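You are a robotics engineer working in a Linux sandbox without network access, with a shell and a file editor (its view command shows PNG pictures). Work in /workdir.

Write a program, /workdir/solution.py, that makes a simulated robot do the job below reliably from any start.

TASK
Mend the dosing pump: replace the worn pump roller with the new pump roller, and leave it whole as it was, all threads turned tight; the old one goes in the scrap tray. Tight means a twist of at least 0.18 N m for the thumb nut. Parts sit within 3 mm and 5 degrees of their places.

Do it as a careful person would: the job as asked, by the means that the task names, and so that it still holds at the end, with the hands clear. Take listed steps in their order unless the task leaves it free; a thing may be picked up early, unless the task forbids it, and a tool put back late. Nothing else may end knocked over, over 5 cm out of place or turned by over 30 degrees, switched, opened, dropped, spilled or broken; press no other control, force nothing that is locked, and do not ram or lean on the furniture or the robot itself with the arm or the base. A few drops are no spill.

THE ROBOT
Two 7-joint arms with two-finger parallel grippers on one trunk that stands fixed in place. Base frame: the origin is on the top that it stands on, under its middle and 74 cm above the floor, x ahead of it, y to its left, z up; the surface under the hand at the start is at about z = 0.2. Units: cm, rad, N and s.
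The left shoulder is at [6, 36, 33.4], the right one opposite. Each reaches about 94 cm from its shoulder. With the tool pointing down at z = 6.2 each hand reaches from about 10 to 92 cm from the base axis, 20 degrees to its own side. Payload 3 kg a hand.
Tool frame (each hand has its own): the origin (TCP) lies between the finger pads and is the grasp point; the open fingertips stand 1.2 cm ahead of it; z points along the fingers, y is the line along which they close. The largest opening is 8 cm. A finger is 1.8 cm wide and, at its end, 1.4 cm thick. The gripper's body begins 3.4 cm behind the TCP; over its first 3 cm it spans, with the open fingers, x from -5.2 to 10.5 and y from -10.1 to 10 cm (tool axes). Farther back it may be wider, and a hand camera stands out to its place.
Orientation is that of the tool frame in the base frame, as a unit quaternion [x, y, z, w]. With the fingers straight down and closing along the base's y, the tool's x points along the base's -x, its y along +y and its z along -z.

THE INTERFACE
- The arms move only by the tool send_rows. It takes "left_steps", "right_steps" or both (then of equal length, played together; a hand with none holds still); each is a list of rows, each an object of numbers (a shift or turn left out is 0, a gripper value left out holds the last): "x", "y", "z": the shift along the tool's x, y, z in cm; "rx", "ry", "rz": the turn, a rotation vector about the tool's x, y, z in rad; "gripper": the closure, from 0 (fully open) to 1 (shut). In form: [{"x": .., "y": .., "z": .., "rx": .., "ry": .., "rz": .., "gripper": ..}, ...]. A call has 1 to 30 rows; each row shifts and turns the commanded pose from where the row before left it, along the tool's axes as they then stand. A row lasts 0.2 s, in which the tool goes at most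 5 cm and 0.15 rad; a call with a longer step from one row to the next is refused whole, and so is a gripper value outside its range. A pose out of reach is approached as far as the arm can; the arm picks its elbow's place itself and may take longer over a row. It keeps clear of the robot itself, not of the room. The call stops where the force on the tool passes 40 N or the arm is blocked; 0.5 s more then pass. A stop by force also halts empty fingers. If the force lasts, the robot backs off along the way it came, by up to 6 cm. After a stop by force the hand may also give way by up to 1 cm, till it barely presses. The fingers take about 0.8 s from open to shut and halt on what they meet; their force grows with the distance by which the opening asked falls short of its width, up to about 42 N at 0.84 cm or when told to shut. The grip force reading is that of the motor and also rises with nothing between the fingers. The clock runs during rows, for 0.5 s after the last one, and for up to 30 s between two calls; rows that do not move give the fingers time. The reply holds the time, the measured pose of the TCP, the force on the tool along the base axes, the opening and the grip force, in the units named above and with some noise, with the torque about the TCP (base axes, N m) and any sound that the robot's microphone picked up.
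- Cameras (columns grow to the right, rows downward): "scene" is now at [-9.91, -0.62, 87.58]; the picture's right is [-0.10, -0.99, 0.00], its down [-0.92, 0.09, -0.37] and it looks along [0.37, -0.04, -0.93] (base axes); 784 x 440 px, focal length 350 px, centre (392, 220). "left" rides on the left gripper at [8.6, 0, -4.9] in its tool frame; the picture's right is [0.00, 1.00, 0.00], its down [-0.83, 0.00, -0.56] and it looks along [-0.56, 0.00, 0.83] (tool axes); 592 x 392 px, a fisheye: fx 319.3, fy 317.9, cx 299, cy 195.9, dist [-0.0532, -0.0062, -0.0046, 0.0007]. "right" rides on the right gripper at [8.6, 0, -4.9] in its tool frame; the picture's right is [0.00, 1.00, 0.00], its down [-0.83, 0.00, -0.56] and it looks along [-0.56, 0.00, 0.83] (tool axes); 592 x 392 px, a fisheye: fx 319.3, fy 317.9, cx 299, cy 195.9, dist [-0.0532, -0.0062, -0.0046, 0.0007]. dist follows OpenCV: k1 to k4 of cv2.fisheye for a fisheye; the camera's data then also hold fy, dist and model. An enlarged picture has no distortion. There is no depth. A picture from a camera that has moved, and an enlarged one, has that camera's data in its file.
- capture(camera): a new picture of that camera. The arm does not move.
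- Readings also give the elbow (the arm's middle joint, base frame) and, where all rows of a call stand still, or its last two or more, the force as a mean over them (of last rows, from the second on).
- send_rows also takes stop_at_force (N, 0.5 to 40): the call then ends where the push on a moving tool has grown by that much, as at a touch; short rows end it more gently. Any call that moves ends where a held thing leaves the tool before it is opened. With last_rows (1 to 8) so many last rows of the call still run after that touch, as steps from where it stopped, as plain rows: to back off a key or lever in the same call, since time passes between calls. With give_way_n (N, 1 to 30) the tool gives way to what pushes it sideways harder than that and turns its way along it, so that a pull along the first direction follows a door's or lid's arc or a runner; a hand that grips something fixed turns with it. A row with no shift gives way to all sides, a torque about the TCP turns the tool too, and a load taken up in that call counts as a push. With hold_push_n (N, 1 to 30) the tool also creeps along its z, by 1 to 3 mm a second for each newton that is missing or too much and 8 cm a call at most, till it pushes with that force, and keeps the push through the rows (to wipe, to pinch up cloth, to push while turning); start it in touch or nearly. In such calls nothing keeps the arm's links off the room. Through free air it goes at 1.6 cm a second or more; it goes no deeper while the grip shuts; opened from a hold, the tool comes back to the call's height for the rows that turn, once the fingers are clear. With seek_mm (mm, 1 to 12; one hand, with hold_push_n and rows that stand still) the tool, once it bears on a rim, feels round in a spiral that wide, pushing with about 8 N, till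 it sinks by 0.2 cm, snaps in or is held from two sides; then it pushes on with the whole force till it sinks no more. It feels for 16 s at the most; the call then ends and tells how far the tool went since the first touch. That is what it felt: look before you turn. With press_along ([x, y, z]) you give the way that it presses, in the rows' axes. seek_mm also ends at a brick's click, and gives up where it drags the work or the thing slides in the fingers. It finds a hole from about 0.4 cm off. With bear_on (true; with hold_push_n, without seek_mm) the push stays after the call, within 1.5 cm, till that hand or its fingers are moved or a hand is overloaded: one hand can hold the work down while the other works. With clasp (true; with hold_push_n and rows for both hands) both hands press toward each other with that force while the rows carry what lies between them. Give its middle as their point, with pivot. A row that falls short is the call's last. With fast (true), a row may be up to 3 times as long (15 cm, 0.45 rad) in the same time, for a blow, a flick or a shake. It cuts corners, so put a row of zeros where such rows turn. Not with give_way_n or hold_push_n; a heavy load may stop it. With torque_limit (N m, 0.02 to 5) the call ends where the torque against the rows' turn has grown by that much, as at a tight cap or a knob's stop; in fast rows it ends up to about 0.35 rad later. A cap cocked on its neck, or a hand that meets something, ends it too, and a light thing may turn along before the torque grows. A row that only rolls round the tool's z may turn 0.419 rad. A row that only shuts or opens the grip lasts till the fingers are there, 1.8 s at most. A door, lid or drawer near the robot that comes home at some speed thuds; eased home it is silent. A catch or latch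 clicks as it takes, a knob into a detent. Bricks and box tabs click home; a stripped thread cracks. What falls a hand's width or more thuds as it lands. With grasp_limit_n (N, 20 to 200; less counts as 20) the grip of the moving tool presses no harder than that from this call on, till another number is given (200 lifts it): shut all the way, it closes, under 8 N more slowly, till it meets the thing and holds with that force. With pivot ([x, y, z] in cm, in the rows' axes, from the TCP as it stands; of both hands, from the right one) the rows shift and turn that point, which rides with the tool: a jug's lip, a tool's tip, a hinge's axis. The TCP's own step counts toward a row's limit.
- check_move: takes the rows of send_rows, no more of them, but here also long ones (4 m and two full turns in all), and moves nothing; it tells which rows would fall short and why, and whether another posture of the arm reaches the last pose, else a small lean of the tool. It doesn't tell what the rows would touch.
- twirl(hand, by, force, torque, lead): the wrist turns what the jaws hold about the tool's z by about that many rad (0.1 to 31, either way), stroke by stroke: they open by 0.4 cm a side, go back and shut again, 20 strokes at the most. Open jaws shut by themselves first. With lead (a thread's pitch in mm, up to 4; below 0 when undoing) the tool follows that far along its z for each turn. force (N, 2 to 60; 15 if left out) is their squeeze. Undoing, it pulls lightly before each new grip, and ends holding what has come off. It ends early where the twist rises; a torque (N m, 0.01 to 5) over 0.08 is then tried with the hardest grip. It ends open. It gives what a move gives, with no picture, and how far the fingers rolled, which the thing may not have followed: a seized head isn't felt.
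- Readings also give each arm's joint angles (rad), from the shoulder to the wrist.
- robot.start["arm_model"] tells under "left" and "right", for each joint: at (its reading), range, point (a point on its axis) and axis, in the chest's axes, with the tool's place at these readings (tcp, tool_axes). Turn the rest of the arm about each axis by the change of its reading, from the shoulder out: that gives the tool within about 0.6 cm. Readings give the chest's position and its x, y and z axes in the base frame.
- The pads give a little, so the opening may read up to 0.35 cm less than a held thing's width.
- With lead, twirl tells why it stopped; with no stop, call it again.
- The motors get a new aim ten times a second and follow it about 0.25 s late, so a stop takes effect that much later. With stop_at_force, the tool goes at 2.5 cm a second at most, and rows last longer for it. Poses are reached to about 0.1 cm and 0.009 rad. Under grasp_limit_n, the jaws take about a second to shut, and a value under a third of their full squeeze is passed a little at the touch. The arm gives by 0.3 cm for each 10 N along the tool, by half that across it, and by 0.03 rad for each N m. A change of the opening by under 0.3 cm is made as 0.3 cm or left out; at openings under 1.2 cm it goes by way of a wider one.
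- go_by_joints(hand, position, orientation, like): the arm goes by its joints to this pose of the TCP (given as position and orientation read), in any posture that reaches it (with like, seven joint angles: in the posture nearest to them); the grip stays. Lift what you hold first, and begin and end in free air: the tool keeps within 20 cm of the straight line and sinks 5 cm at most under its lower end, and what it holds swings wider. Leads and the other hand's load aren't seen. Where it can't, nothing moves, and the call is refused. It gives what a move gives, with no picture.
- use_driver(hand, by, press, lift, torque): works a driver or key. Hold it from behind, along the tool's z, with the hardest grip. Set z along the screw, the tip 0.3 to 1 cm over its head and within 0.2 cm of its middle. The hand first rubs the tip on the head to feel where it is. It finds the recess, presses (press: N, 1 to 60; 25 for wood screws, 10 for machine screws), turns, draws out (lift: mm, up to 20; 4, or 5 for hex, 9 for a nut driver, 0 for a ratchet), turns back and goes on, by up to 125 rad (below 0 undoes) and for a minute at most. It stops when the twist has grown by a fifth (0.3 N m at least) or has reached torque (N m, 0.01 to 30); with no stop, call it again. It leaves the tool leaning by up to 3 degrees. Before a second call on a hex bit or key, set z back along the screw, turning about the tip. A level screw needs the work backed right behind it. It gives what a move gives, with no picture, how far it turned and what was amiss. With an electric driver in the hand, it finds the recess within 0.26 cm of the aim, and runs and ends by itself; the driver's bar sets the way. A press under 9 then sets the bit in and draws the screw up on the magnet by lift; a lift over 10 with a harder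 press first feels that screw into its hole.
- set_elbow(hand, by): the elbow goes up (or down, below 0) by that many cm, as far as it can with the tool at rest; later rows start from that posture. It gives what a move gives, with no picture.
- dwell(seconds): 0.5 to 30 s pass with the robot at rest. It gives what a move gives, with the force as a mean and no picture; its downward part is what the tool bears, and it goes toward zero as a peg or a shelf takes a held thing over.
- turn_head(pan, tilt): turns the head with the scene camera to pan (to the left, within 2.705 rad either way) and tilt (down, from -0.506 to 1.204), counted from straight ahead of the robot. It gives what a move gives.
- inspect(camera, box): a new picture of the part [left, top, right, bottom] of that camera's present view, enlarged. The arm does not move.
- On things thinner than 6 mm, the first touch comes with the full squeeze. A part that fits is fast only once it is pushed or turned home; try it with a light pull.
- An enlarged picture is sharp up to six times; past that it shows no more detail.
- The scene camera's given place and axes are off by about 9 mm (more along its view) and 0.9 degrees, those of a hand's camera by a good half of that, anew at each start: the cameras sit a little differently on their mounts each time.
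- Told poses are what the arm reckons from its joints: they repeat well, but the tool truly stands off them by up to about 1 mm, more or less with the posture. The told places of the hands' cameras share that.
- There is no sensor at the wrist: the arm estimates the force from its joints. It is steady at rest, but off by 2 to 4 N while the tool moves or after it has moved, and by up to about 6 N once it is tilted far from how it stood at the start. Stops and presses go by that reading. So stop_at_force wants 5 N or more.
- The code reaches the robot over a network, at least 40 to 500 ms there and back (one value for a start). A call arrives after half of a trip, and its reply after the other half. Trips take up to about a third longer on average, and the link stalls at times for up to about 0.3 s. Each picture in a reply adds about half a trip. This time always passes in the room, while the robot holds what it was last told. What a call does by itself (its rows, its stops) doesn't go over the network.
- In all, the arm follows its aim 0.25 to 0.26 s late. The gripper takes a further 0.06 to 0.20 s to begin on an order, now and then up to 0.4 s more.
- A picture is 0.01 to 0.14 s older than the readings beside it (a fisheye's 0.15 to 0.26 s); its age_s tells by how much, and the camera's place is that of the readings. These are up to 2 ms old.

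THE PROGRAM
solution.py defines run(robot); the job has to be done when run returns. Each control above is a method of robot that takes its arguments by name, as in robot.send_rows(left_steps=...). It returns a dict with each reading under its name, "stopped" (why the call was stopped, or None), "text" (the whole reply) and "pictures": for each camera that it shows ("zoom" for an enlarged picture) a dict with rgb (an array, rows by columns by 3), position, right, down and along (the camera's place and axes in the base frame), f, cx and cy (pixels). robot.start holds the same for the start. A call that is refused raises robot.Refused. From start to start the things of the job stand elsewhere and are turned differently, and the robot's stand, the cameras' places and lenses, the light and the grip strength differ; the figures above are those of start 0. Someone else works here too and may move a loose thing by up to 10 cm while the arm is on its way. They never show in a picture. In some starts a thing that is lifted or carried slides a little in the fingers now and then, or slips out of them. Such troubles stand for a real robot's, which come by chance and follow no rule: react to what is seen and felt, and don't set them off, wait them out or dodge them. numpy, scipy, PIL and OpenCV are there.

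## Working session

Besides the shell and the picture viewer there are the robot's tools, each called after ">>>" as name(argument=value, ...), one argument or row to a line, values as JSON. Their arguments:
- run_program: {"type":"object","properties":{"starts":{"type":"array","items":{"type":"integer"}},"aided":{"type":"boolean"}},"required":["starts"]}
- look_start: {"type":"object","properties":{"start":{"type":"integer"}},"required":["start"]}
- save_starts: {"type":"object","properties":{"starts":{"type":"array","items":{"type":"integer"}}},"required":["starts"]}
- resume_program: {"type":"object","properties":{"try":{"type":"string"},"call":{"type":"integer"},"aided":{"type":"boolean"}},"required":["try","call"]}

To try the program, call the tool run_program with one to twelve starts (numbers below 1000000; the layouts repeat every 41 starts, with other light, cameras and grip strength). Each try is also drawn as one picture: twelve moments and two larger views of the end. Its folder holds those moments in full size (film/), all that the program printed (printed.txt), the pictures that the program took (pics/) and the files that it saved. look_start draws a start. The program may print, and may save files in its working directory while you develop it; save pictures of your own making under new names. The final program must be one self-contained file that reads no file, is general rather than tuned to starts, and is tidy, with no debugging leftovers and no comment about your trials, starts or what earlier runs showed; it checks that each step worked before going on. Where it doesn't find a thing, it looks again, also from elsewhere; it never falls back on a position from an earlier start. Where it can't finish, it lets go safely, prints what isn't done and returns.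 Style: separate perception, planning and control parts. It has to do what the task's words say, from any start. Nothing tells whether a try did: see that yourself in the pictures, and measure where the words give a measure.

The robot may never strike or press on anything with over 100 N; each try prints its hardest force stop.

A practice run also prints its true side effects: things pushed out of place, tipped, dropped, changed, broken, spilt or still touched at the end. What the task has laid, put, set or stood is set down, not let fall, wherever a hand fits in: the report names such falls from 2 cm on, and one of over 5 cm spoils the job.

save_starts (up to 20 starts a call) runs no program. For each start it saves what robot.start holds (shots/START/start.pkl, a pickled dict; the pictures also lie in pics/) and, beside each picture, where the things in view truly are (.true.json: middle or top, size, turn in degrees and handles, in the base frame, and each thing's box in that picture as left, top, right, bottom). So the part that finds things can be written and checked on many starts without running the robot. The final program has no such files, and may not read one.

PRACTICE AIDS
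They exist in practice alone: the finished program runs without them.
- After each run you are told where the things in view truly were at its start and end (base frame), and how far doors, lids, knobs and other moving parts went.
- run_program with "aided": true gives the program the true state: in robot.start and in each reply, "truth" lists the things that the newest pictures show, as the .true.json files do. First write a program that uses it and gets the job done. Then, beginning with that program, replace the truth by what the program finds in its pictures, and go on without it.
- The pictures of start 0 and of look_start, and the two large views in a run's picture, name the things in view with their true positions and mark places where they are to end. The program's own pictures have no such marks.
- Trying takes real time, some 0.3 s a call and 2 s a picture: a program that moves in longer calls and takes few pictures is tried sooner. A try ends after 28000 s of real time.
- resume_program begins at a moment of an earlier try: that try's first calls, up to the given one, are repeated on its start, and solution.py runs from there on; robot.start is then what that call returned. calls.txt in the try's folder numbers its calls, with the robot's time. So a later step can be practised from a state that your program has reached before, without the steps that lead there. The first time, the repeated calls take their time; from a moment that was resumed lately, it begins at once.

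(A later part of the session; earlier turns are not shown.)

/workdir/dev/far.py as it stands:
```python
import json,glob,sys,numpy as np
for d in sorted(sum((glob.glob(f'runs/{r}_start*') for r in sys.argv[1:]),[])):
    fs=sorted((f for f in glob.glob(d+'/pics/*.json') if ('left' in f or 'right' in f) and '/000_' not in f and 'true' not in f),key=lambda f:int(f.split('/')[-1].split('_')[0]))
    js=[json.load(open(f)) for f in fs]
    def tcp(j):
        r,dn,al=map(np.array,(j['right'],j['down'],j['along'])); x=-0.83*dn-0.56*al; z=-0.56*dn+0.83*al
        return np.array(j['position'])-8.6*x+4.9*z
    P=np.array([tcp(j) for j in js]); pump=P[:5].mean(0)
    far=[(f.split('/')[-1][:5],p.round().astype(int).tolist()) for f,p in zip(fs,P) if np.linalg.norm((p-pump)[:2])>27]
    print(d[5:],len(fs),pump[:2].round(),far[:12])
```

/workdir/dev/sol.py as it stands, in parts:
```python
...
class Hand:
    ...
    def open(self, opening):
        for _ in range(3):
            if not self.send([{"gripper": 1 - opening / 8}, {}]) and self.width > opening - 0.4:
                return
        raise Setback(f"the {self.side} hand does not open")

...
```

>>> run_program(
  starts=[69,86,105,109,110,111,119,87,85,88,104,106],
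)

```text
start 69: the program ran to its end; ended at 1455 s after 661 calls; force stops 0; side effects: none; picture: runs/022_start69/film.png
truly, at the start (base frame, cm): pump roller middle [24.0, 56.2, 1.3], turned 125.0 degrees; pump roller middle [32.1, 33.6, 6.9], turned -90.0 degrees; pump roller middle [32.1, 37.4, 6.9], turned -90.0 degrees; pump cover middle [31.0, 35.5, 8.6], turned -90.0 degrees; thumb nut middle [31.0, 41.5, 9.1], turned -90.0 degrees; thumb nut middle [31.0, 29.5, 9.1], turned -90.0 degrees; worn pump roller middle [28.8, 35.5, 6.9], turned -90.0 degrees; doser scrap top [34.9, 18.0, 0.6], turned -102.0 degrees; flushing cap middle [41.7, 2.0, 1.0], turned -90.0 degrees; wash arm middle [48.5, -6.2, 1.5], turned -90.0 degrees; drive jet middle [41.7, -3.5, 1.1], turned -90.0 degrees; wash jet middle [41.7, -9.0, 1.1], turned -90.0 degrees; flushing cap middle [34.2, -0.5, 1.0], turned -90.0 degrees; wash jet middle [41.7, -14.5, 1.1], turned -90.0 degrees; spray arms leaflet middle [62.9, -23.0, 13.5], turned -90.0 degrees; scrap tray middle [34.9, 18.0, 1.3], turned -102.0 degrees
truly, at the end (base frame, cm): pump roller middle [32.1, 33.6, 6.9], turned -90.0 degrees; pump roller middle [32.1, 37.4, 6.9], turned -90.0 degrees; pump cover middle [31.0, 35.5, 8.6], turned -90.0 degrees; thumb nut middle [31.0, 41.5, 9.1], turned 174.0 degrees; thumb nut middle [31.0, 29.5, 9.1], turned -38.0 degrees; worn pump roller middle [34.9, 18.1, 1.7], turned -110.0 degrees; doser scrap top [34.9, 18.0, 0.6], turned -102.0 degrees; dosing pump leaflet middle [56.9, 33.7, 13.5], turned -94.0 degrees; flushing cap middle [41.7, 2.0, 1.0], turned -90.0 degrees; drive jet middle [41.7, -3.5, 1.1], turned -90.0 degrees; wash arm middle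 [48.5, -6.2, 1.5], turned -90.0 degrees; scrap tray middle [34.9, 18.0, 1.3], turned -102.0 degrees; flushing cap middle [34.2, -0.5, 1.0], turned -90.0 degrees; saucer middle [84.0, 8.0, 14.9], turned -90.0 degrees; cutlery cup middle [83.0, -7.5, 20.3], turned -90.0 degrees; wash jet middle [41.7, -9.0, 1.1], turned -90.0 degrees
Done: look round.
Done: take off the nuts.
Done: take off the cover.
Done: scrap the worn roller.
Done: fit the new roller.
Done: put the cover back.
Done: screw the nuts tight.
Done: check the scrap tray.

start 86: the program ran to its end; ended at 1552 s after 675 calls; force stops 0; side effects: none; picture: runs/022_start86/film.png
truly, at the start (base frame, cm): pump roller middle [19.1, 62.6, 1.1], turned -137.0 degrees; pump roller middle [32.1, 43.6, 6.9], turned -90.0 degrees; pump roller middle [32.1, 47.4, 6.9], turned -90.0 degrees; pump cover middle [31.0, 45.5, 8.6], turned -90.0 degrees; thumb nut middle [31.0, 51.5, 9.1], turned -90.0 degrees; thumb nut middle [31.0, 39.5, 9.1], turned -90.0 degrees; worn pump roller middle [28.8, 45.5, 6.9], turned -90.0 degrees; doser scrap top [28.3, 26.5, 0.6], turned -66.0 degrees; cutlery cup middle [83.0, 2.5, 20.3], turned -90.0 degrees; spray arms leaflet middle [62.9, -13.0, 13.5], turned -90.0 degrees; cutlery cup middle [83.0, -9.5, 20.3], turned -90.0 degrees; wash arm middle [48.5, 3.8, 1.5], turned -90.0 degrees; dosing pump leaflet middle [54.5, 49.1, 13.5], turned -90.0 degrees; saucer middle [84.0, 18.0, 14.9], turned -90.0 degrees; wash jet middle [41.7, 1.0, 1.1], turned -90.0 degrees; drive jet middle [41.7, 6.5, 1.1], turned -90.0 degrees
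truly, at the end (base frame, cm): pump roller middle [28.8, 45.5, 6.9], turned 156.0 degrees; pump roller middle [32.1, 43.6, 6.9], turned -90.0 degrees; pump cover middle [31.0, 45.4, 8.6], turned -90.0 degrees; thumb nut middle [31.0, 51.5, 9.1], turned 20.0 degrees; thumb nut middle [31.0, 39.5, 9.1], turned -153.0 degrees; worn pump roller middle [28.3, 26.6, 1.7], turned -78.0 degrees; doser scrap top [28.3, 26.5, 0.6], turned -66.0 degrees; cutlery cup middle [83.0, 2.5, 20.3], turned -90.0 degrees; flushing cap middle [41.7, 12.0, 1.0], turned -90.0 degrees; saucer middle [84.0, 18.0, 14.9], turned -90.0 degrees; wash arm middle [48.5, 3.8, 1.5], turned -90.0 degrees; drive jet middle [41.7, 6.5, 1.1], turned -90.0 degrees; wash jet middle [41.7, 1.0, 1.1], turned -90.0 degrees; flushing cap middle [34.2, 9.5, 1.0], turned -90.0 degrees; coffee cup middle [86.2, 31.1, 17.3], turned -20.0 degrees
Done: look round.
Done: take off the nuts.
Done: take off the cover.
Done: scrap the worn roller.
Done: fit the new roller.
Done: put the cover back.
Done: screw the nuts tight.
Done: check the scrap tray.

start 105: the program ran to its end; ended at 1365 s after 637 calls; force stops 0; side effects: none; picture: runs/022_start105/film.png
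truly, at the start (base frame, cm): pump roller middle [17.8, 60.9, 1.1], turned -12.0 degrees; pump roller middle [32.1, 33.6, 6.9], turned -90.0 degrees; pump roller middle [32.1, 37.4, 6.9], turned -90.0 degrees; pump cover middle [31.0, 35.5, 8.6], turned -90.0 degrees; thumb nut middle [31.0, 41.5, 9.1], turned -90.0 degrees; thumb nut middle [31.0, 29.5, 9.1], turned -90.0 degrees; worn pump roller middle [28.8, 35.5, 6.9], turned -90.0 degrees; doser scrap top [21.9, 19.0, 0.6], turned -73.0 degrees; dosing pump leaflet middle [55.8, 44.8, 13.5], turned -90.0 degrees; saucer middle [84.0, 8.0, 14.9], turned -90.0 degrees; flushing cap middle [41.7, 2.0, 1.0], turned -90.0 degrees; cutlery cup middle [83.0, -7.5, 20.3], turned -90.0 degrees; coffee cup middle [86.2, 21.1, 17.3], turned -20.0 degrees; wash arm middle [48.5, -6.2, 1.5], turned -90.0 degrees; drive jet middle [41.7, -3.5, 1.1], turned -90.0 degrees; flushing cap middle [34.2, -0.5, 1.0], turned -90.0 degrees
truly, at the end (base frame, cm): pump roller middle [28.8, 35.5, 6.9], turned 126.0 degrees; pump roller middle [32.1, 33.6, 6.9], turned -90.0 degrees; pump roller middle [32.1, 37.4, 6.9], turned -90.0 degrees; pump cover middle [31.0, 35.5, 8.6], turned -90.0 degrees; thumb nut middle [31.0, 41.5, 9.1], turned 14.0 degrees; thumb nut middle [31.0, 29.5, 9.1], turned 66.0 degrees; worn pump roller middle [21.8, 19.1, 1.7], turned 159.0 degrees; doser scrap top [21.9, 19.0, 0.6], turned -73.0 degrees; flushing cap middle [41.7, 2.0, 1.0], turned -90.0 degrees; drive jet middle [41.7, -3.5, 1.1], turned -90.0 degrees; flushing cap middle [34.2, -0.5, 1.0], turned -90.0 degrees; wash jet middle [41.7, -9.0, 1.1], turned -90.0 degrees; wash arm middle [48.5, -6.2, 1.5], turned -90.0 degrees; wash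 jet middle [26.7, 2.0, 1.1], turned -90.0 degrees; wash jet middle [26.7, -3.5, 1.1], turned -90.0 degrees; wash jet middle [41.7, -14.5, 1.1], turned -90.0 degrees
Done: look round.
Done: take off the nuts.
Done: take off the cover.
Done: scrap the worn roller.
Done: fit the new roller.
Done: put the cover back.
Done: screw the nuts tight.
Done: check the scrap tray.

start 109: the program ran to its end; ended at 1341 s after 648 calls; force stops 0; side effects: none; picture: runs/022_start109/film.png
truly, at the start (base frame, cm): pump roller middle [21.4, 53.3, 1.1], turned 36.0 degrees; pump roller middle [32.1, 33.6, 6.9], turned -90.0 degrees; pump roller middle [32.1, 37.4, 6.9], turned -90.0 degrees; pump cover middle [31.0, 35.5, 8.6], turned -90.0 degrees; thumb nut middle [31.0, 41.5, 9.1], turned -90.0 degrees; thumb nut middle [31.0, 29.5, 9.1], turned -90.0 degrees; worn pump roller middle [28.8, 35.5, 6.9], turned -90.0 degrees; doser scrap top [31.9, 20.0, 0.6], turned -79.0 degrees; dosing pump leaflet middle [58.8, 34.5, 13.5], turned -88.0 degrees; saucer middle [84.0, 8.0, 14.9], turned -90.0 degrees; cutlery cup middle [83.0, -7.5, 20.3], turned -90.0 degrees; flushing cap middle [41.7, 2.0, 1.0], turned -90.0 degrees; wash arm middle [48.5, -6.2, 1.5], turned -90.0 degrees; coffee cup middle [86.2, 21.1, 17.3], turned -20.0 degrees; drive jet middle [41.7, -3.5, 1.1], turned -90.0 degrees; wash jet middle [41.7, -9.0, 1.1], turned -90.0 degrees
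truly, at the end (base frame, cm): pump roller middle [28.8, 35.5, 6.9], turned 32.0 degrees; pump roller middle [32.1, 33.6, 6.9], turned -90.0 degrees; pump roller middle [32.1, 37.4, 6.9], turned -90.0 degrees; pump cover middle [30.9, 35.5, 8.6], turned -90.0 degrees; thumb nut middle [31.0, 41.5, 9.1], turned -57.0 degrees; thumb nut middle [31.0, 29.5, 9.1], turned -171.0 degrees; worn pump roller middle [31.8, 19.5, 1.7], turned 180.0 degrees; doser scrap top [31.9, 20.0, 0.6], turned -79.0 degrees; flushing cap middle [41.7, 2.0, 1.0], turned -90.0 degrees; dosing pump leaflet middle [58.8, 34.5, 13.5], turned -88.0 degrees; drive jet middle [41.7, -3.5, 1.1], turned -90.0 degrees; wash arm middle [48.5, -6.2, 1.5], turned -90.0 degrees; flushing cap middle [34.2, -0.5, 1.0], turned -90.0 degrees; wash jet middle [41.7, -9.0, 1.1], turned -90.0 degrees; scrap tray middle [31.9, 20.0, 1.3], turned -79.0 degrees; saucer middle [84.0, 8.0, 14.9], turned -90.0 degrees
Done: look round.
Done: take off the nuts.
Done: take off the cover.
Done: scrap the worn roller.
Done: fit the new roller.
Done: put the cover back.
Done: screw the nuts tight.
Done: check the scrap tray.

start 110: the program ran to its end; ended at 1308 s after 644 calls; force stops 0; side effects: none; picture: runs/022_start110/film.png
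truly, at the start (base frame, cm): pump roller middle [24.0, 56.2, 1.3], turned 125.0 degrees; pump roller middle [32.1, 33.6, 6.9], turned -90.0 degrees; pump roller middle [32.1, 37.4, 6.9], turned -90.0 degrees; pump cover middle [31.0, 35.5, 8.6], turned -90.0 degrees; thumb nut middle [31.0, 41.5, 9.1], turned -90.0 degrees; thumb nut middle [31.0, 29.5, 9.1], turned -90.0 degrees; worn pump roller middle [28.8, 35.5, 6.9], turned -90.0 degrees; doser scrap top [34.9, 18.0, 0.6], turned -102.0 degrees; dosing pump leaflet middle [56.9, 33.7, 13.5], turned -94.0 degrees; flushing cap middle [41.7, 2.0, 1.0], turned -90.0 degrees; wash arm middle [48.5, -6.2, 1.5], turned -90.0 degrees; drive jet middle [41.7, -3.5, 1.1], turned -90.0 degrees; wash jet middle [41.7, -9.0, 1.1], turned -90.0 degrees; flushing cap middle [34.2, -0.5, 1.0], turned -90.0 degrees; scrap tray middle [34.9, 18.0, 1.3], turned -102.0 degrees; wash jet middle [41.7, -14.5, 1.1], turned -90.0 degrees
truly, at the end (base frame, cm): pump roller middle [28.8, 35.5, 6.9], turned 70.0 degrees; pump roller middle [32.1, 33.6, 6.9], turned -90.0 degrees; pump roller middle [32.1, 37.4, 6.9], turned -90.0 degrees; pump cover middle [30.9, 35.5, 8.6], turned -90.0 degrees; thumb nut middle [31.0, 41.5, 9.1], turned 39.0 degrees; thumb nut middle [31.0, 29.5, 9.1], turned -113.0 degrees; worn pump roller middle [34.8, 17.8, 1.7], turned -36.0 degrees; doser scrap top [34.9, 18.0, 0.6], turned -102.0 degrees; flushing cap middle [41.7, 2.0, 1.0], turned -90.0 degrees; dosing pump leaflet middle [56.9, 33.7, 13.5], turned -94.0 degrees; drive jet middle [41.7, -3.5, 1.1], turned -90.0 degrees; wash arm middle [48.5, -6.2, 1.5], turned -90.0 degrees; scrap tray middle [34.9, 18.0, 1.3], turned -102.0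 degrees; flushing cap middle [34.2, -0.5, 1.0], turned -90.0 degrees; wash jet middle [41.7, -9.0, 1.1], turned -90.0 degrees; saucer middle [84.0, 8.0, 14.9], turned -90.0 degrees
Done: look round.
Done: take off the nuts.
Done: take off the cover.
Done: scrap the worn roller.
Done: fit the new roller.
Done: put the cover back.
Done: screw the nuts tight.
Done: check the scrap tray.

start 111: the program ran to its end; ended at 1284 s after 578 calls; force stops 0; side effects: none; picture: runs/022_start111/film.png
truly, at the start (base frame, cm): pump roller middle [31.0, 31.7, 1.3], turned 159.0 degrees; pump roller middle [32.1, 13.6, 6.9], turned -90.0 degrees; pump roller middle [32.1, 17.4, 6.9], turned -90.0 degrees; pump cover middle [31.0, 15.5, 8.6], turned -90.0 degrees; thumb nut middle [31.0, 21.5, 9.1], turned -90.0 degrees; thumb nut middle [31.0, 9.5, 9.1], turned -90.0 degrees; worn pump roller middle [28.8, 15.5, 6.9], turned -90.0 degrees; doser scrap top [19.4, 3.3, 0.5], turned -55.0 degrees; dosing pump leaflet middle [49.4, 21.0, 13.5], turned -92.0 degrees; coffee cup middle [86.2, 1.1, 17.3], turned -20.0 degrees; onion end middle [85.0, 19.2, 15.9], turned -70.0 degrees; cabbage stalk middle [88.0, 24.0, 16.0], turned -90.0 degrees; dinner plate middle [88.5, 21.5, 15.2], turned -50.0 degrees; carrot end middle [90.9, 18.2, 15.8], turned -79.0 degrees; saucer middle [84.0, -12.0, 14.9], turned -90.0 degrees
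truly, at the end (base frame, cm): pump roller middle [28.8, 15.5, 6.9], turned 131.0 degrees; pump roller middle [32.1, 13.6, 6.9], turned -90.0 degrees; pump roller middle [32.1, 17.4, 6.9], turned -90.0 degrees; pump cover middle [30.9, 15.5, 8.6], turned -90.0 degrees; thumb nut middle [31.0, 21.5, 9.1], turned -22.0 degrees; thumb nut middle [31.0, 9.5, 9.1], turned -106.0 degrees; worn pump roller middle [19.2, 3.2, 1.6], turned -27.0 degrees; doser scrap top [19.4, 3.3, 0.5], turned -55.0 degrees; scrap tray middle [19.4, 3.3, 1.2], turned -55.0 degrees; dosing pump leaflet middle [49.4, 21.0, 13.5], turned -92.0 degrees
Done: look round.
Done: take off the nuts.
Done: take off the cover.
Done: scrap the worn roller.
Done: fit the new roller.
Done: put the cover back.
Done: screw the nuts tight.
Done: check the scrap tray.

start 119: the program ran to its end; ended at 1436 s after 613 calls; force stops 0; side effects: none; picture: runs/022_start119/film.png
truly, at the start (base frame, cm): pump roller middle [31.2, -3.7, 1.3], turned 3.0 degrees; pump roller middle [27.1, 8.6, 6.9], turned -90.0 degrees; pump roller middle [27.1, 12.4, 6.9], turned -90.0 degrees; pump cover middle [26.0, 10.5, 8.6], turned -90.0 degrees; thumb nut middle [26.0, 16.5, 9.1], turned -90.0 degrees; thumb nut middle [26.0, 4.5, 9.1], turned -90.0 degrees; worn pump roller middle [23.8, 10.5, 6.9], turned -90.0 degrees; doser scrap top [20.2, -6.4, 0.6], turned -102.0 degrees; saucer middle [79.0, -17.0, 14.9], turned -90.0 degrees; coffee cup middle [81.2, -3.9, 17.3], turned -20.0 degrees; cutlery cup middle [78.0, -32.5, 20.3], turned -90.0 degrees; dosing pump leaflet middle [45.5, 13.0, 13.5], turned -89.0 degrees; onion end middle [80.0, 14.2, 15.9], turned -70.0 degrees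; flushing cap middle [36.7, -23.0, 1.0], turned -90.0 degrees; wash arm middle [43.5, -31.2, 1.5], turned -90.0 degrees; water glass middle [93.0, -20.2, 19.8], turned -90.0 degrees
truly, at the end (base frame, cm): pump roller middle [23.8, 10.5, 6.9], turned 35.0 degrees; pump roller middle [27.1, 8.6, 6.9], turned -90.0 degrees; pump roller middle [27.1, 12.4, 6.9], turned -90.0 degrees; pump cover middle [26.0, 10.5, 8.6], turned -90.0 degrees; thumb nut middle [26.0, 16.5, 9.1], turned -97.0 degrees; thumb nut middle [26.0, 4.5, 9.1], turned -23.0 degrees; worn pump roller middle [20.0, -6.4, 1.7], turned 142.0 degrees; doser scrap top [20.2, -6.3, 0.6], turned -102.0 degrees; dosing pump leaflet middle [45.5, 13.0, 13.5], turned -89.0 degrees; scrap tray middle [20.2, -6.3, 1.3], turned -102.0 degrees
Done: look round.
Done: take off the nuts.
Done: take off the cover.
Done: scrap the worn roller.
Done: fit the new roller.
Done: put the cover back.
Done: screw the nuts tight.
Done: check the scrap tray.

start 87: the program ran to its end; ended at 1188 s after 576 calls; force stops 0; side effects: none; picture: runs/022_start87/film.png
truly, at the start (base frame, cm): pump roller middle [53.7, -31.0, 1.3], turned -52.0 degrees; pump roller middle [55.5, -45.4, 6.9], turned -45.0 degrees; pump roller middle [52.8, -42.8, 6.9], turned -45.0 degrees; pump cover middle [53.4, -44.9, 8.6], turned -45.0 degrees; thumb nut middle [49.2, -40.6, 9.1], turned -45.0 degrees; thumb nut middle [57.6, -49.1, 9.1], turned -45.0 degrees; worn pump roller middle [51.8, -46.4, 6.9], turned -45.0 degrees; doser scrap top [32.5, -44.7, 0.5], turned -57.0 degrees; dosing pump leaflet middle [68.0, -22.9, 13.5], turned -42.0 degrees; cabbage stalk middle [87.6, 1.4, 16.0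], turned -45.0 degrees; onion end middle [89.0, -4.1, 15.9], turned -25.0 degrees; dinner plate middle [89.8, 0.0, 15.2], turned -5.0 degrees; scrap tray middle [32.5, -44.7, 1.2], turned -57.0 degrees; carrot end middle [93.8, -0.6, 15.8], turned -34.0 degrees; coffee cup middle [102.6, -16.0, 17.3], turned 25.0 degrees
truly, at the end (base frame, cm): pump roller middle [51.9, -46.4, 6.9], turned -72.0 degrees; pump roller middle [55.5, -45.4, 6.9], turned -45.0 degrees; pump roller middle [52.8, -42.8, 6.9], turned -45.0 degrees; pump cover middle [53.4, -45.0, 8.6], turned -45.0 degrees; thumb nut middle [49.2, -40.6, 9.1], turned 155.0 degrees; thumb nut middle [57.6, -49.1, 9.1], turned -19.0 degrees; worn pump roller middle [32.4, -44.5, 1.6], turned 165.0 degrees; doser scrap top [32.5, -44.7, 0.5], turned -57.0 degrees
Done: look round.
Done: take off the nuts.
Done: take off the cover.
Done: scrap the worn roller.
Done: fit the new roller.
Done: put the cover back.
Done: screw the nuts tight.
Done: check the scrap tray.

start 85: the program ran to its end; ended at 1260 s after 577 calls; force stops 0; side effects: none; picture: runs/022_start85/film.png
truly, at the start (base frame, cm): pump roller middle [17.6, 21.2, 1.1], turned 18.0 degrees; pump roller middle [32.1, 8.6, 6.9], turned -90.0 degrees; pump roller middle [32.1, 12.4, 6.9], turned -90.0 degrees; pump cover middle [31.0, 10.5, 8.6], turned -90.0 degrees; thumb nut middle [31.0, 16.5, 9.1], turned -90.0 degrees; thumb nut middle [31.0, 4.5, 9.1], turned -90.0 degrees; worn pump roller middle [28.8, 10.5, 6.9], turned -90.0 degrees; doser scrap top [33.1, -9.8, 0.6], turned -58.0 degrees; dosing pump leaflet middle [57.6, 18.4, 13.5], turned -89.0 degrees; scrap tray middle [33.1, -9.8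, 1.3], turned -58.0 degrees; flushing cap middle [41.7, -23.0, 1.0], turned -90.0 degrees; coffee cup middle [86.2, -3.9, 17.3], turned -20.0 degrees; drive jet middle [41.7, -28.5, 1.1], turned -90.0 degrees; saucer middle [84.0, -17.0, 14.9], turned -90.0 degrees; flushing cap middle [34.2, -25.5, 1.0], turned -90.0 degrees; cabbage stalk middle [88.0, 19.0, 16.0], turned -90.0 degrees
truly, at the end (base frame, cm): pump roller middle [28.8, 10.5, 6.9], turned -1.0 degrees; pump roller middle [32.1, 8.6, 6.9], turned -90.0 degrees; pump roller middle [32.1, 12.4, 6.9], turned -90.0 degrees; pump cover middle [30.9, 10.5, 8.6], turned -90.0 degrees; thumb nut middle [31.0, 16.5, 9.1], turned 74.0 degrees; thumb nut middle [31.0, 4.5, 9.1], turned -102.0 degrees; worn pump roller middle [33.1, -9.6, 1.7], turned -12.0 degrees; doser scrap top [33.1, -9.8, 0.6], turned -58.0 degrees; dosing pump leaflet middle [57.6, 18.4, 13.5], turned -89.0 degrees; scrap tray middle [33.1, -9.8, 1.3], turned -58.0 degrees; flushing cap middle [41.7, -23.0, 1.0], turned -90.0 degrees
Done: look round.
Done: take off the nuts.
Done: take off the cover.
Done: scrap the worn roller.
Done: fit the new roller.
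Done: put the cover back.
Done: screw the nuts tight.
Done: check the scrap tray.

start 88: the program ran to its end; ended at 1216 s after 579 calls; force stops 0; side effects: none; picture: runs/022_start88/film.png
truly, at the start (base frame, cm): pump roller middle [39.5, 9.4, 1.3], turned -176.0 degrees; pump roller middle [32.1, 13.6, 6.9], turned -90.0 degrees; pump roller middle [32.1, 17.4, 6.9], turned -90.0 degrees; pump cover middle [31.0, 15.5, 8.6], turned -90.0 degrees; thumb nut middle [31.0, 21.5, 9.1], turned -90.0 degrees; thumb nut middle [31.0, 9.5, 9.1], turned -90.0 degrees; worn pump roller middle [28.8, 15.5, 6.9], turned -90.0 degrees; doser scrap top [28.2, -3.9, 0.6], turned 7.0 degrees; coffee cup middle [86.2, 1.1, 17.3], turned -20.0 degrees; saucer middle [84.0, -12.0, 14.9], turned -90.0 degrees; dosing pump leaflet middle [59.1, 20.4, 13.5], turned -94.0 degrees; flushing cap middle [41.7, -18.0, 1.0], turned -90.0 degrees; cutlery cup middle [83.0, -27.5, 20.3], turned -90.0 degrees; wash arm middle [48.5, -26.2, 1.5], turned -90.0 degrees; drive jet middle [41.7, -23.5, 1.1], turned -90.0 degrees; flushing cap middle [34.2, -20.5, 1.0], turned -90.0 degrees
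truly, at the end (base frame, cm): pump roller middle [28.8, 15.5, 6.9], turned -162.0 degrees; pump roller middle [32.1, 13.6, 6.9], turned -90.0 degrees; pump roller middle [32.1, 17.4, 6.9], turned -90.0 degrees; pump cover middle [31.0, 15.5, 8.6], turned -90.0 degrees; thumb nut middle [31.0, 21.5, 9.1], turned -115.0 degrees; thumb nut middle [31.0, 9.5, 9.1], turned -30.0 degrees; worn pump roller middle [28.1, -4.1, 1.7], turned 169.0 degrees; doser scrap top [28.2, -3.9, 0.6], turned 7.0 degrees; scrap tray middle [28.2, -3.9, 1.3], turned 7.0 degrees; dosing pump leaflet middle [59.1, 20.4, 13.5], turned -94.0 degrees
Done: look round.
Done: take off the nuts.
Done: take off the cover.
Done: scrap the worn roller.
Done: fit the new roller.
Done: put the cover back.
Done: screw the nuts tight.
Done: check the scrap tray.

start 104: the program ran to its end; ended at 1297 s after 606 calls; force stops 0; side effects: none; picture: runs/022_start104/film.png
truly, at the start (base frame, cm): pump roller middle [21.4, 20.9, 1.1], turned -17.0 degrees; pump roller middle [32.1, 8.6, 6.9], turned -90.0 degrees; pump roller middle [32.1, 12.4, 6.9], turned -90.0 degrees; pump cover middle [31.0, 10.5, 8.6], turned -90.0 degrees; thumb nut middle [31.0, 16.5, 9.1], turned -90.0 degrees; thumb nut middle [31.0, 4.5, 9.1], turned -90.0 degrees; worn pump roller middle [28.8, 10.5, 6.9], turned -90.0 degrees; doser scrap top [22.8, -9.5, 0.6], turned -122.0 degrees; dosing pump leaflet middle [52.5, 12.6, 13.5], turned -76.0 degrees; coffee cup middle [86.2, -3.9, 17.3], turned -20.0 degrees; saucer middle [84.0, -17.0, 14.9], turned -90.0 degrees; flushing cap middle [41.7, -23.0, 1.0], turned -90.0 degrees; cutlery cup middle [83.0, -32.5, 20.3], turned -90.0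 degrees; wash arm middle [48.5, -31.2, 1.5], turned -90.0 degrees; drive jet middle [41.7, -28.5, 1.1], turned -90.0 degrees; onion end middle [85.0, 14.2, 15.9], turned -70.0 degrees
truly, at the end (base frame, cm): pump roller middle [28.8, 10.5, 6.9], turned -23.0 degrees; pump roller middle [32.1, 8.6, 6.9], turned -90.0 degrees; pump roller middle [32.1, 12.4, 6.9], turned -90.0 degrees; pump cover middle [31.0, 10.4, 8.6], turned -90.0 degrees; thumb nut middle [31.0, 16.5, 9.1], turned -124.0 degrees; thumb nut middle [31.0, 4.5, 9.1], turned -110.0 degrees; worn pump roller middle [22.7, -9.4, 1.7], turned -111.0 degrees; doser scrap top [22.8, -9.5, 0.6], turned -122.0 degrees; dosing pump leaflet middle [52.5, 12.6, 13.5], turned -76.0 degrees; scrap tray middle [22.8, -9.5, 1.3], turned -122.0 degrees
Done: look round.
Done: take off the nuts.
Done: take off the cover.
Done: scrap the worn roller.
Done: fit the new roller.
Done: put the cover back.
Done: screw the nuts tight.
Done: check the scrap tray.

start 106: the program ran to its end; ended at 1256 s after 617 calls; force stops 0; side effects: none; picture: runs/022_start106/film.png
truly, at the start (base frame, cm): pump roller middle [17.3, 16.2, 1.3], turned -70.0 degrees; pump roller middle [27.1, 8.6, 6.9], turned -90.0 degrees; pump roller middle [27.1, 12.4, 6.9], turned -90.0 degrees; pump cover middle [26.0, 10.5, 8.6], turned -90.0 degrees; thumb nut middle [26.0, 16.5, 9.1], turned -90.0 degrees; thumb nut middle [26.0, 4.5, 9.1], turned -90.0 degrees; worn pump roller middle [23.8, 10.5, 6.9], turned -90.0 degrees; doser scrap top [25.2, -8.0, 0.6], turned -72.0 degrees; coffee cup middle [81.2, -3.9, 17.3], turned -20.0 degrees; dosing pump leaflet middle [45.5, 8.9, 13.5], turned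 -85.0 degrees; saucer middle [79.0, -17.0, 14.9], turned -90.0 degrees; onion end middle [80.0, 14.1, 15.9], turned -70.0 degrees; cutlery cup middle [78.0, -32.5, 20.3], turned -90.0 degrees; carrot end middle [85.9, 13.2, 15.8], turned -79.0 degrees; dinner plate middle [83.5, 16.5, 15.2], turned -50.0 degrees; cabbage stalk middle [83.0, 19.0, 16.0], turned -90.0 degrees
truly, at the end (base frame, cm): pump roller middle [23.8, 10.5, 6.9], turned -79.0 degrees; pump roller middle [27.1, 8.6, 6.9], turned -90.0 degrees; pump roller middle [27.1, 12.4, 6.9], turned -90.0 degrees; pump cover middle [26.0, 10.4, 8.6], turned -90.0 degrees; thumb nut middle [26.0, 16.5, 9.1], turned -20.0 degrees; thumb nut middle [26.0, 4.5, 9.1], turned -61.0 degrees; worn pump roller middle [25.1, -7.9, 1.7], turned 6.0 degrees; doser scrap top [25.2, -8.0, 0.6], turned -72.0 degrees; dosing pump leaflet middle [45.5, 8.9, 13.5], turned -85.0 degrees; scrap tray middle [25.2, -8.0, 1.3], turned -72.0 degrees
Done: look round.
Done: take off the nuts.
Done: take off the cover.
Done: scrap the worn roller.
Done: fit the new roller.
Done: put the cover back.
Done: screw the nuts tight.
Done: check the scrap tray.
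```

```bash
cd /workdir && cat > dev/endpics.py <<'E'
from PIL import Image, ImageDraw
import glob,sys
ims=[]
for r in sys.argv[1:]:
    fs=sorted((f for f in glob.glob(f'runs/{r}/pics/*.png') if 'left' in f or 'right' in f),key=lambda f:int(f.split('/')[-1].split('_')[0]))
    for f in (fs[-6],fs[-5],fs[-3]):
        m=Image.open(f).convert('RGB'); ImageDraw.Draw(m).text((60,5),r,fill=(255,0,255)); ims.append(m)
o=Image.new('RGB',(592*3,392*(len(ims)//3)))
for i,m in enumerate(ims): o.paste(m,((i%3)*592,(i//3)*392))
o.save('/tmp/end.png')
E
python3 dev/endpics.py 022_start69 022_start86; python3 dev/far.py 022 | cut -c1-200
```

```text
022_start104 88 [30. 10.] []
022_start105 90 [31. 36.] [('093_l', [18, 61, 9]), ('097_l', [18, 61, 9]), ('398_l', [18, 61, 9]), ('403_l', [18, 61, 9]), ('408_l', [18, 61, 6]), ('413_l', [18, 61, 2]), ('416_l', [18, 61, 6])]
022_start106 88 [26. 10.] []
022_start109 90 [31. 34.] [('321_l', [39, 59, 11]), ('455_l', [34, 63, 11]), ('460_l', [34, 62, 7]), ('465_l', [34, 63, 3]), ('468_l', [34, 63, 7])]
022_start110 90 [32. 36.] []
022_start111 88 [32. 16.] []
022_start119 88 [27. 10.] []
022_start69 90 [30. 35.] [('333_l', [42, 60, 11]), ('459_l', [42, 60, 11]), ('463_l', [42, 60, 11]), ('470_l', [42, 60, 7]), ('477_l', [42, 60, 4]), ('480_l', [41, 60, 7])]
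022_start85 88 [32. 10.] []
022_start86 90 [30. 44.] []
022_start87 88 [ 52. -45.] []
022_start88 88 [29. 16.] []
```

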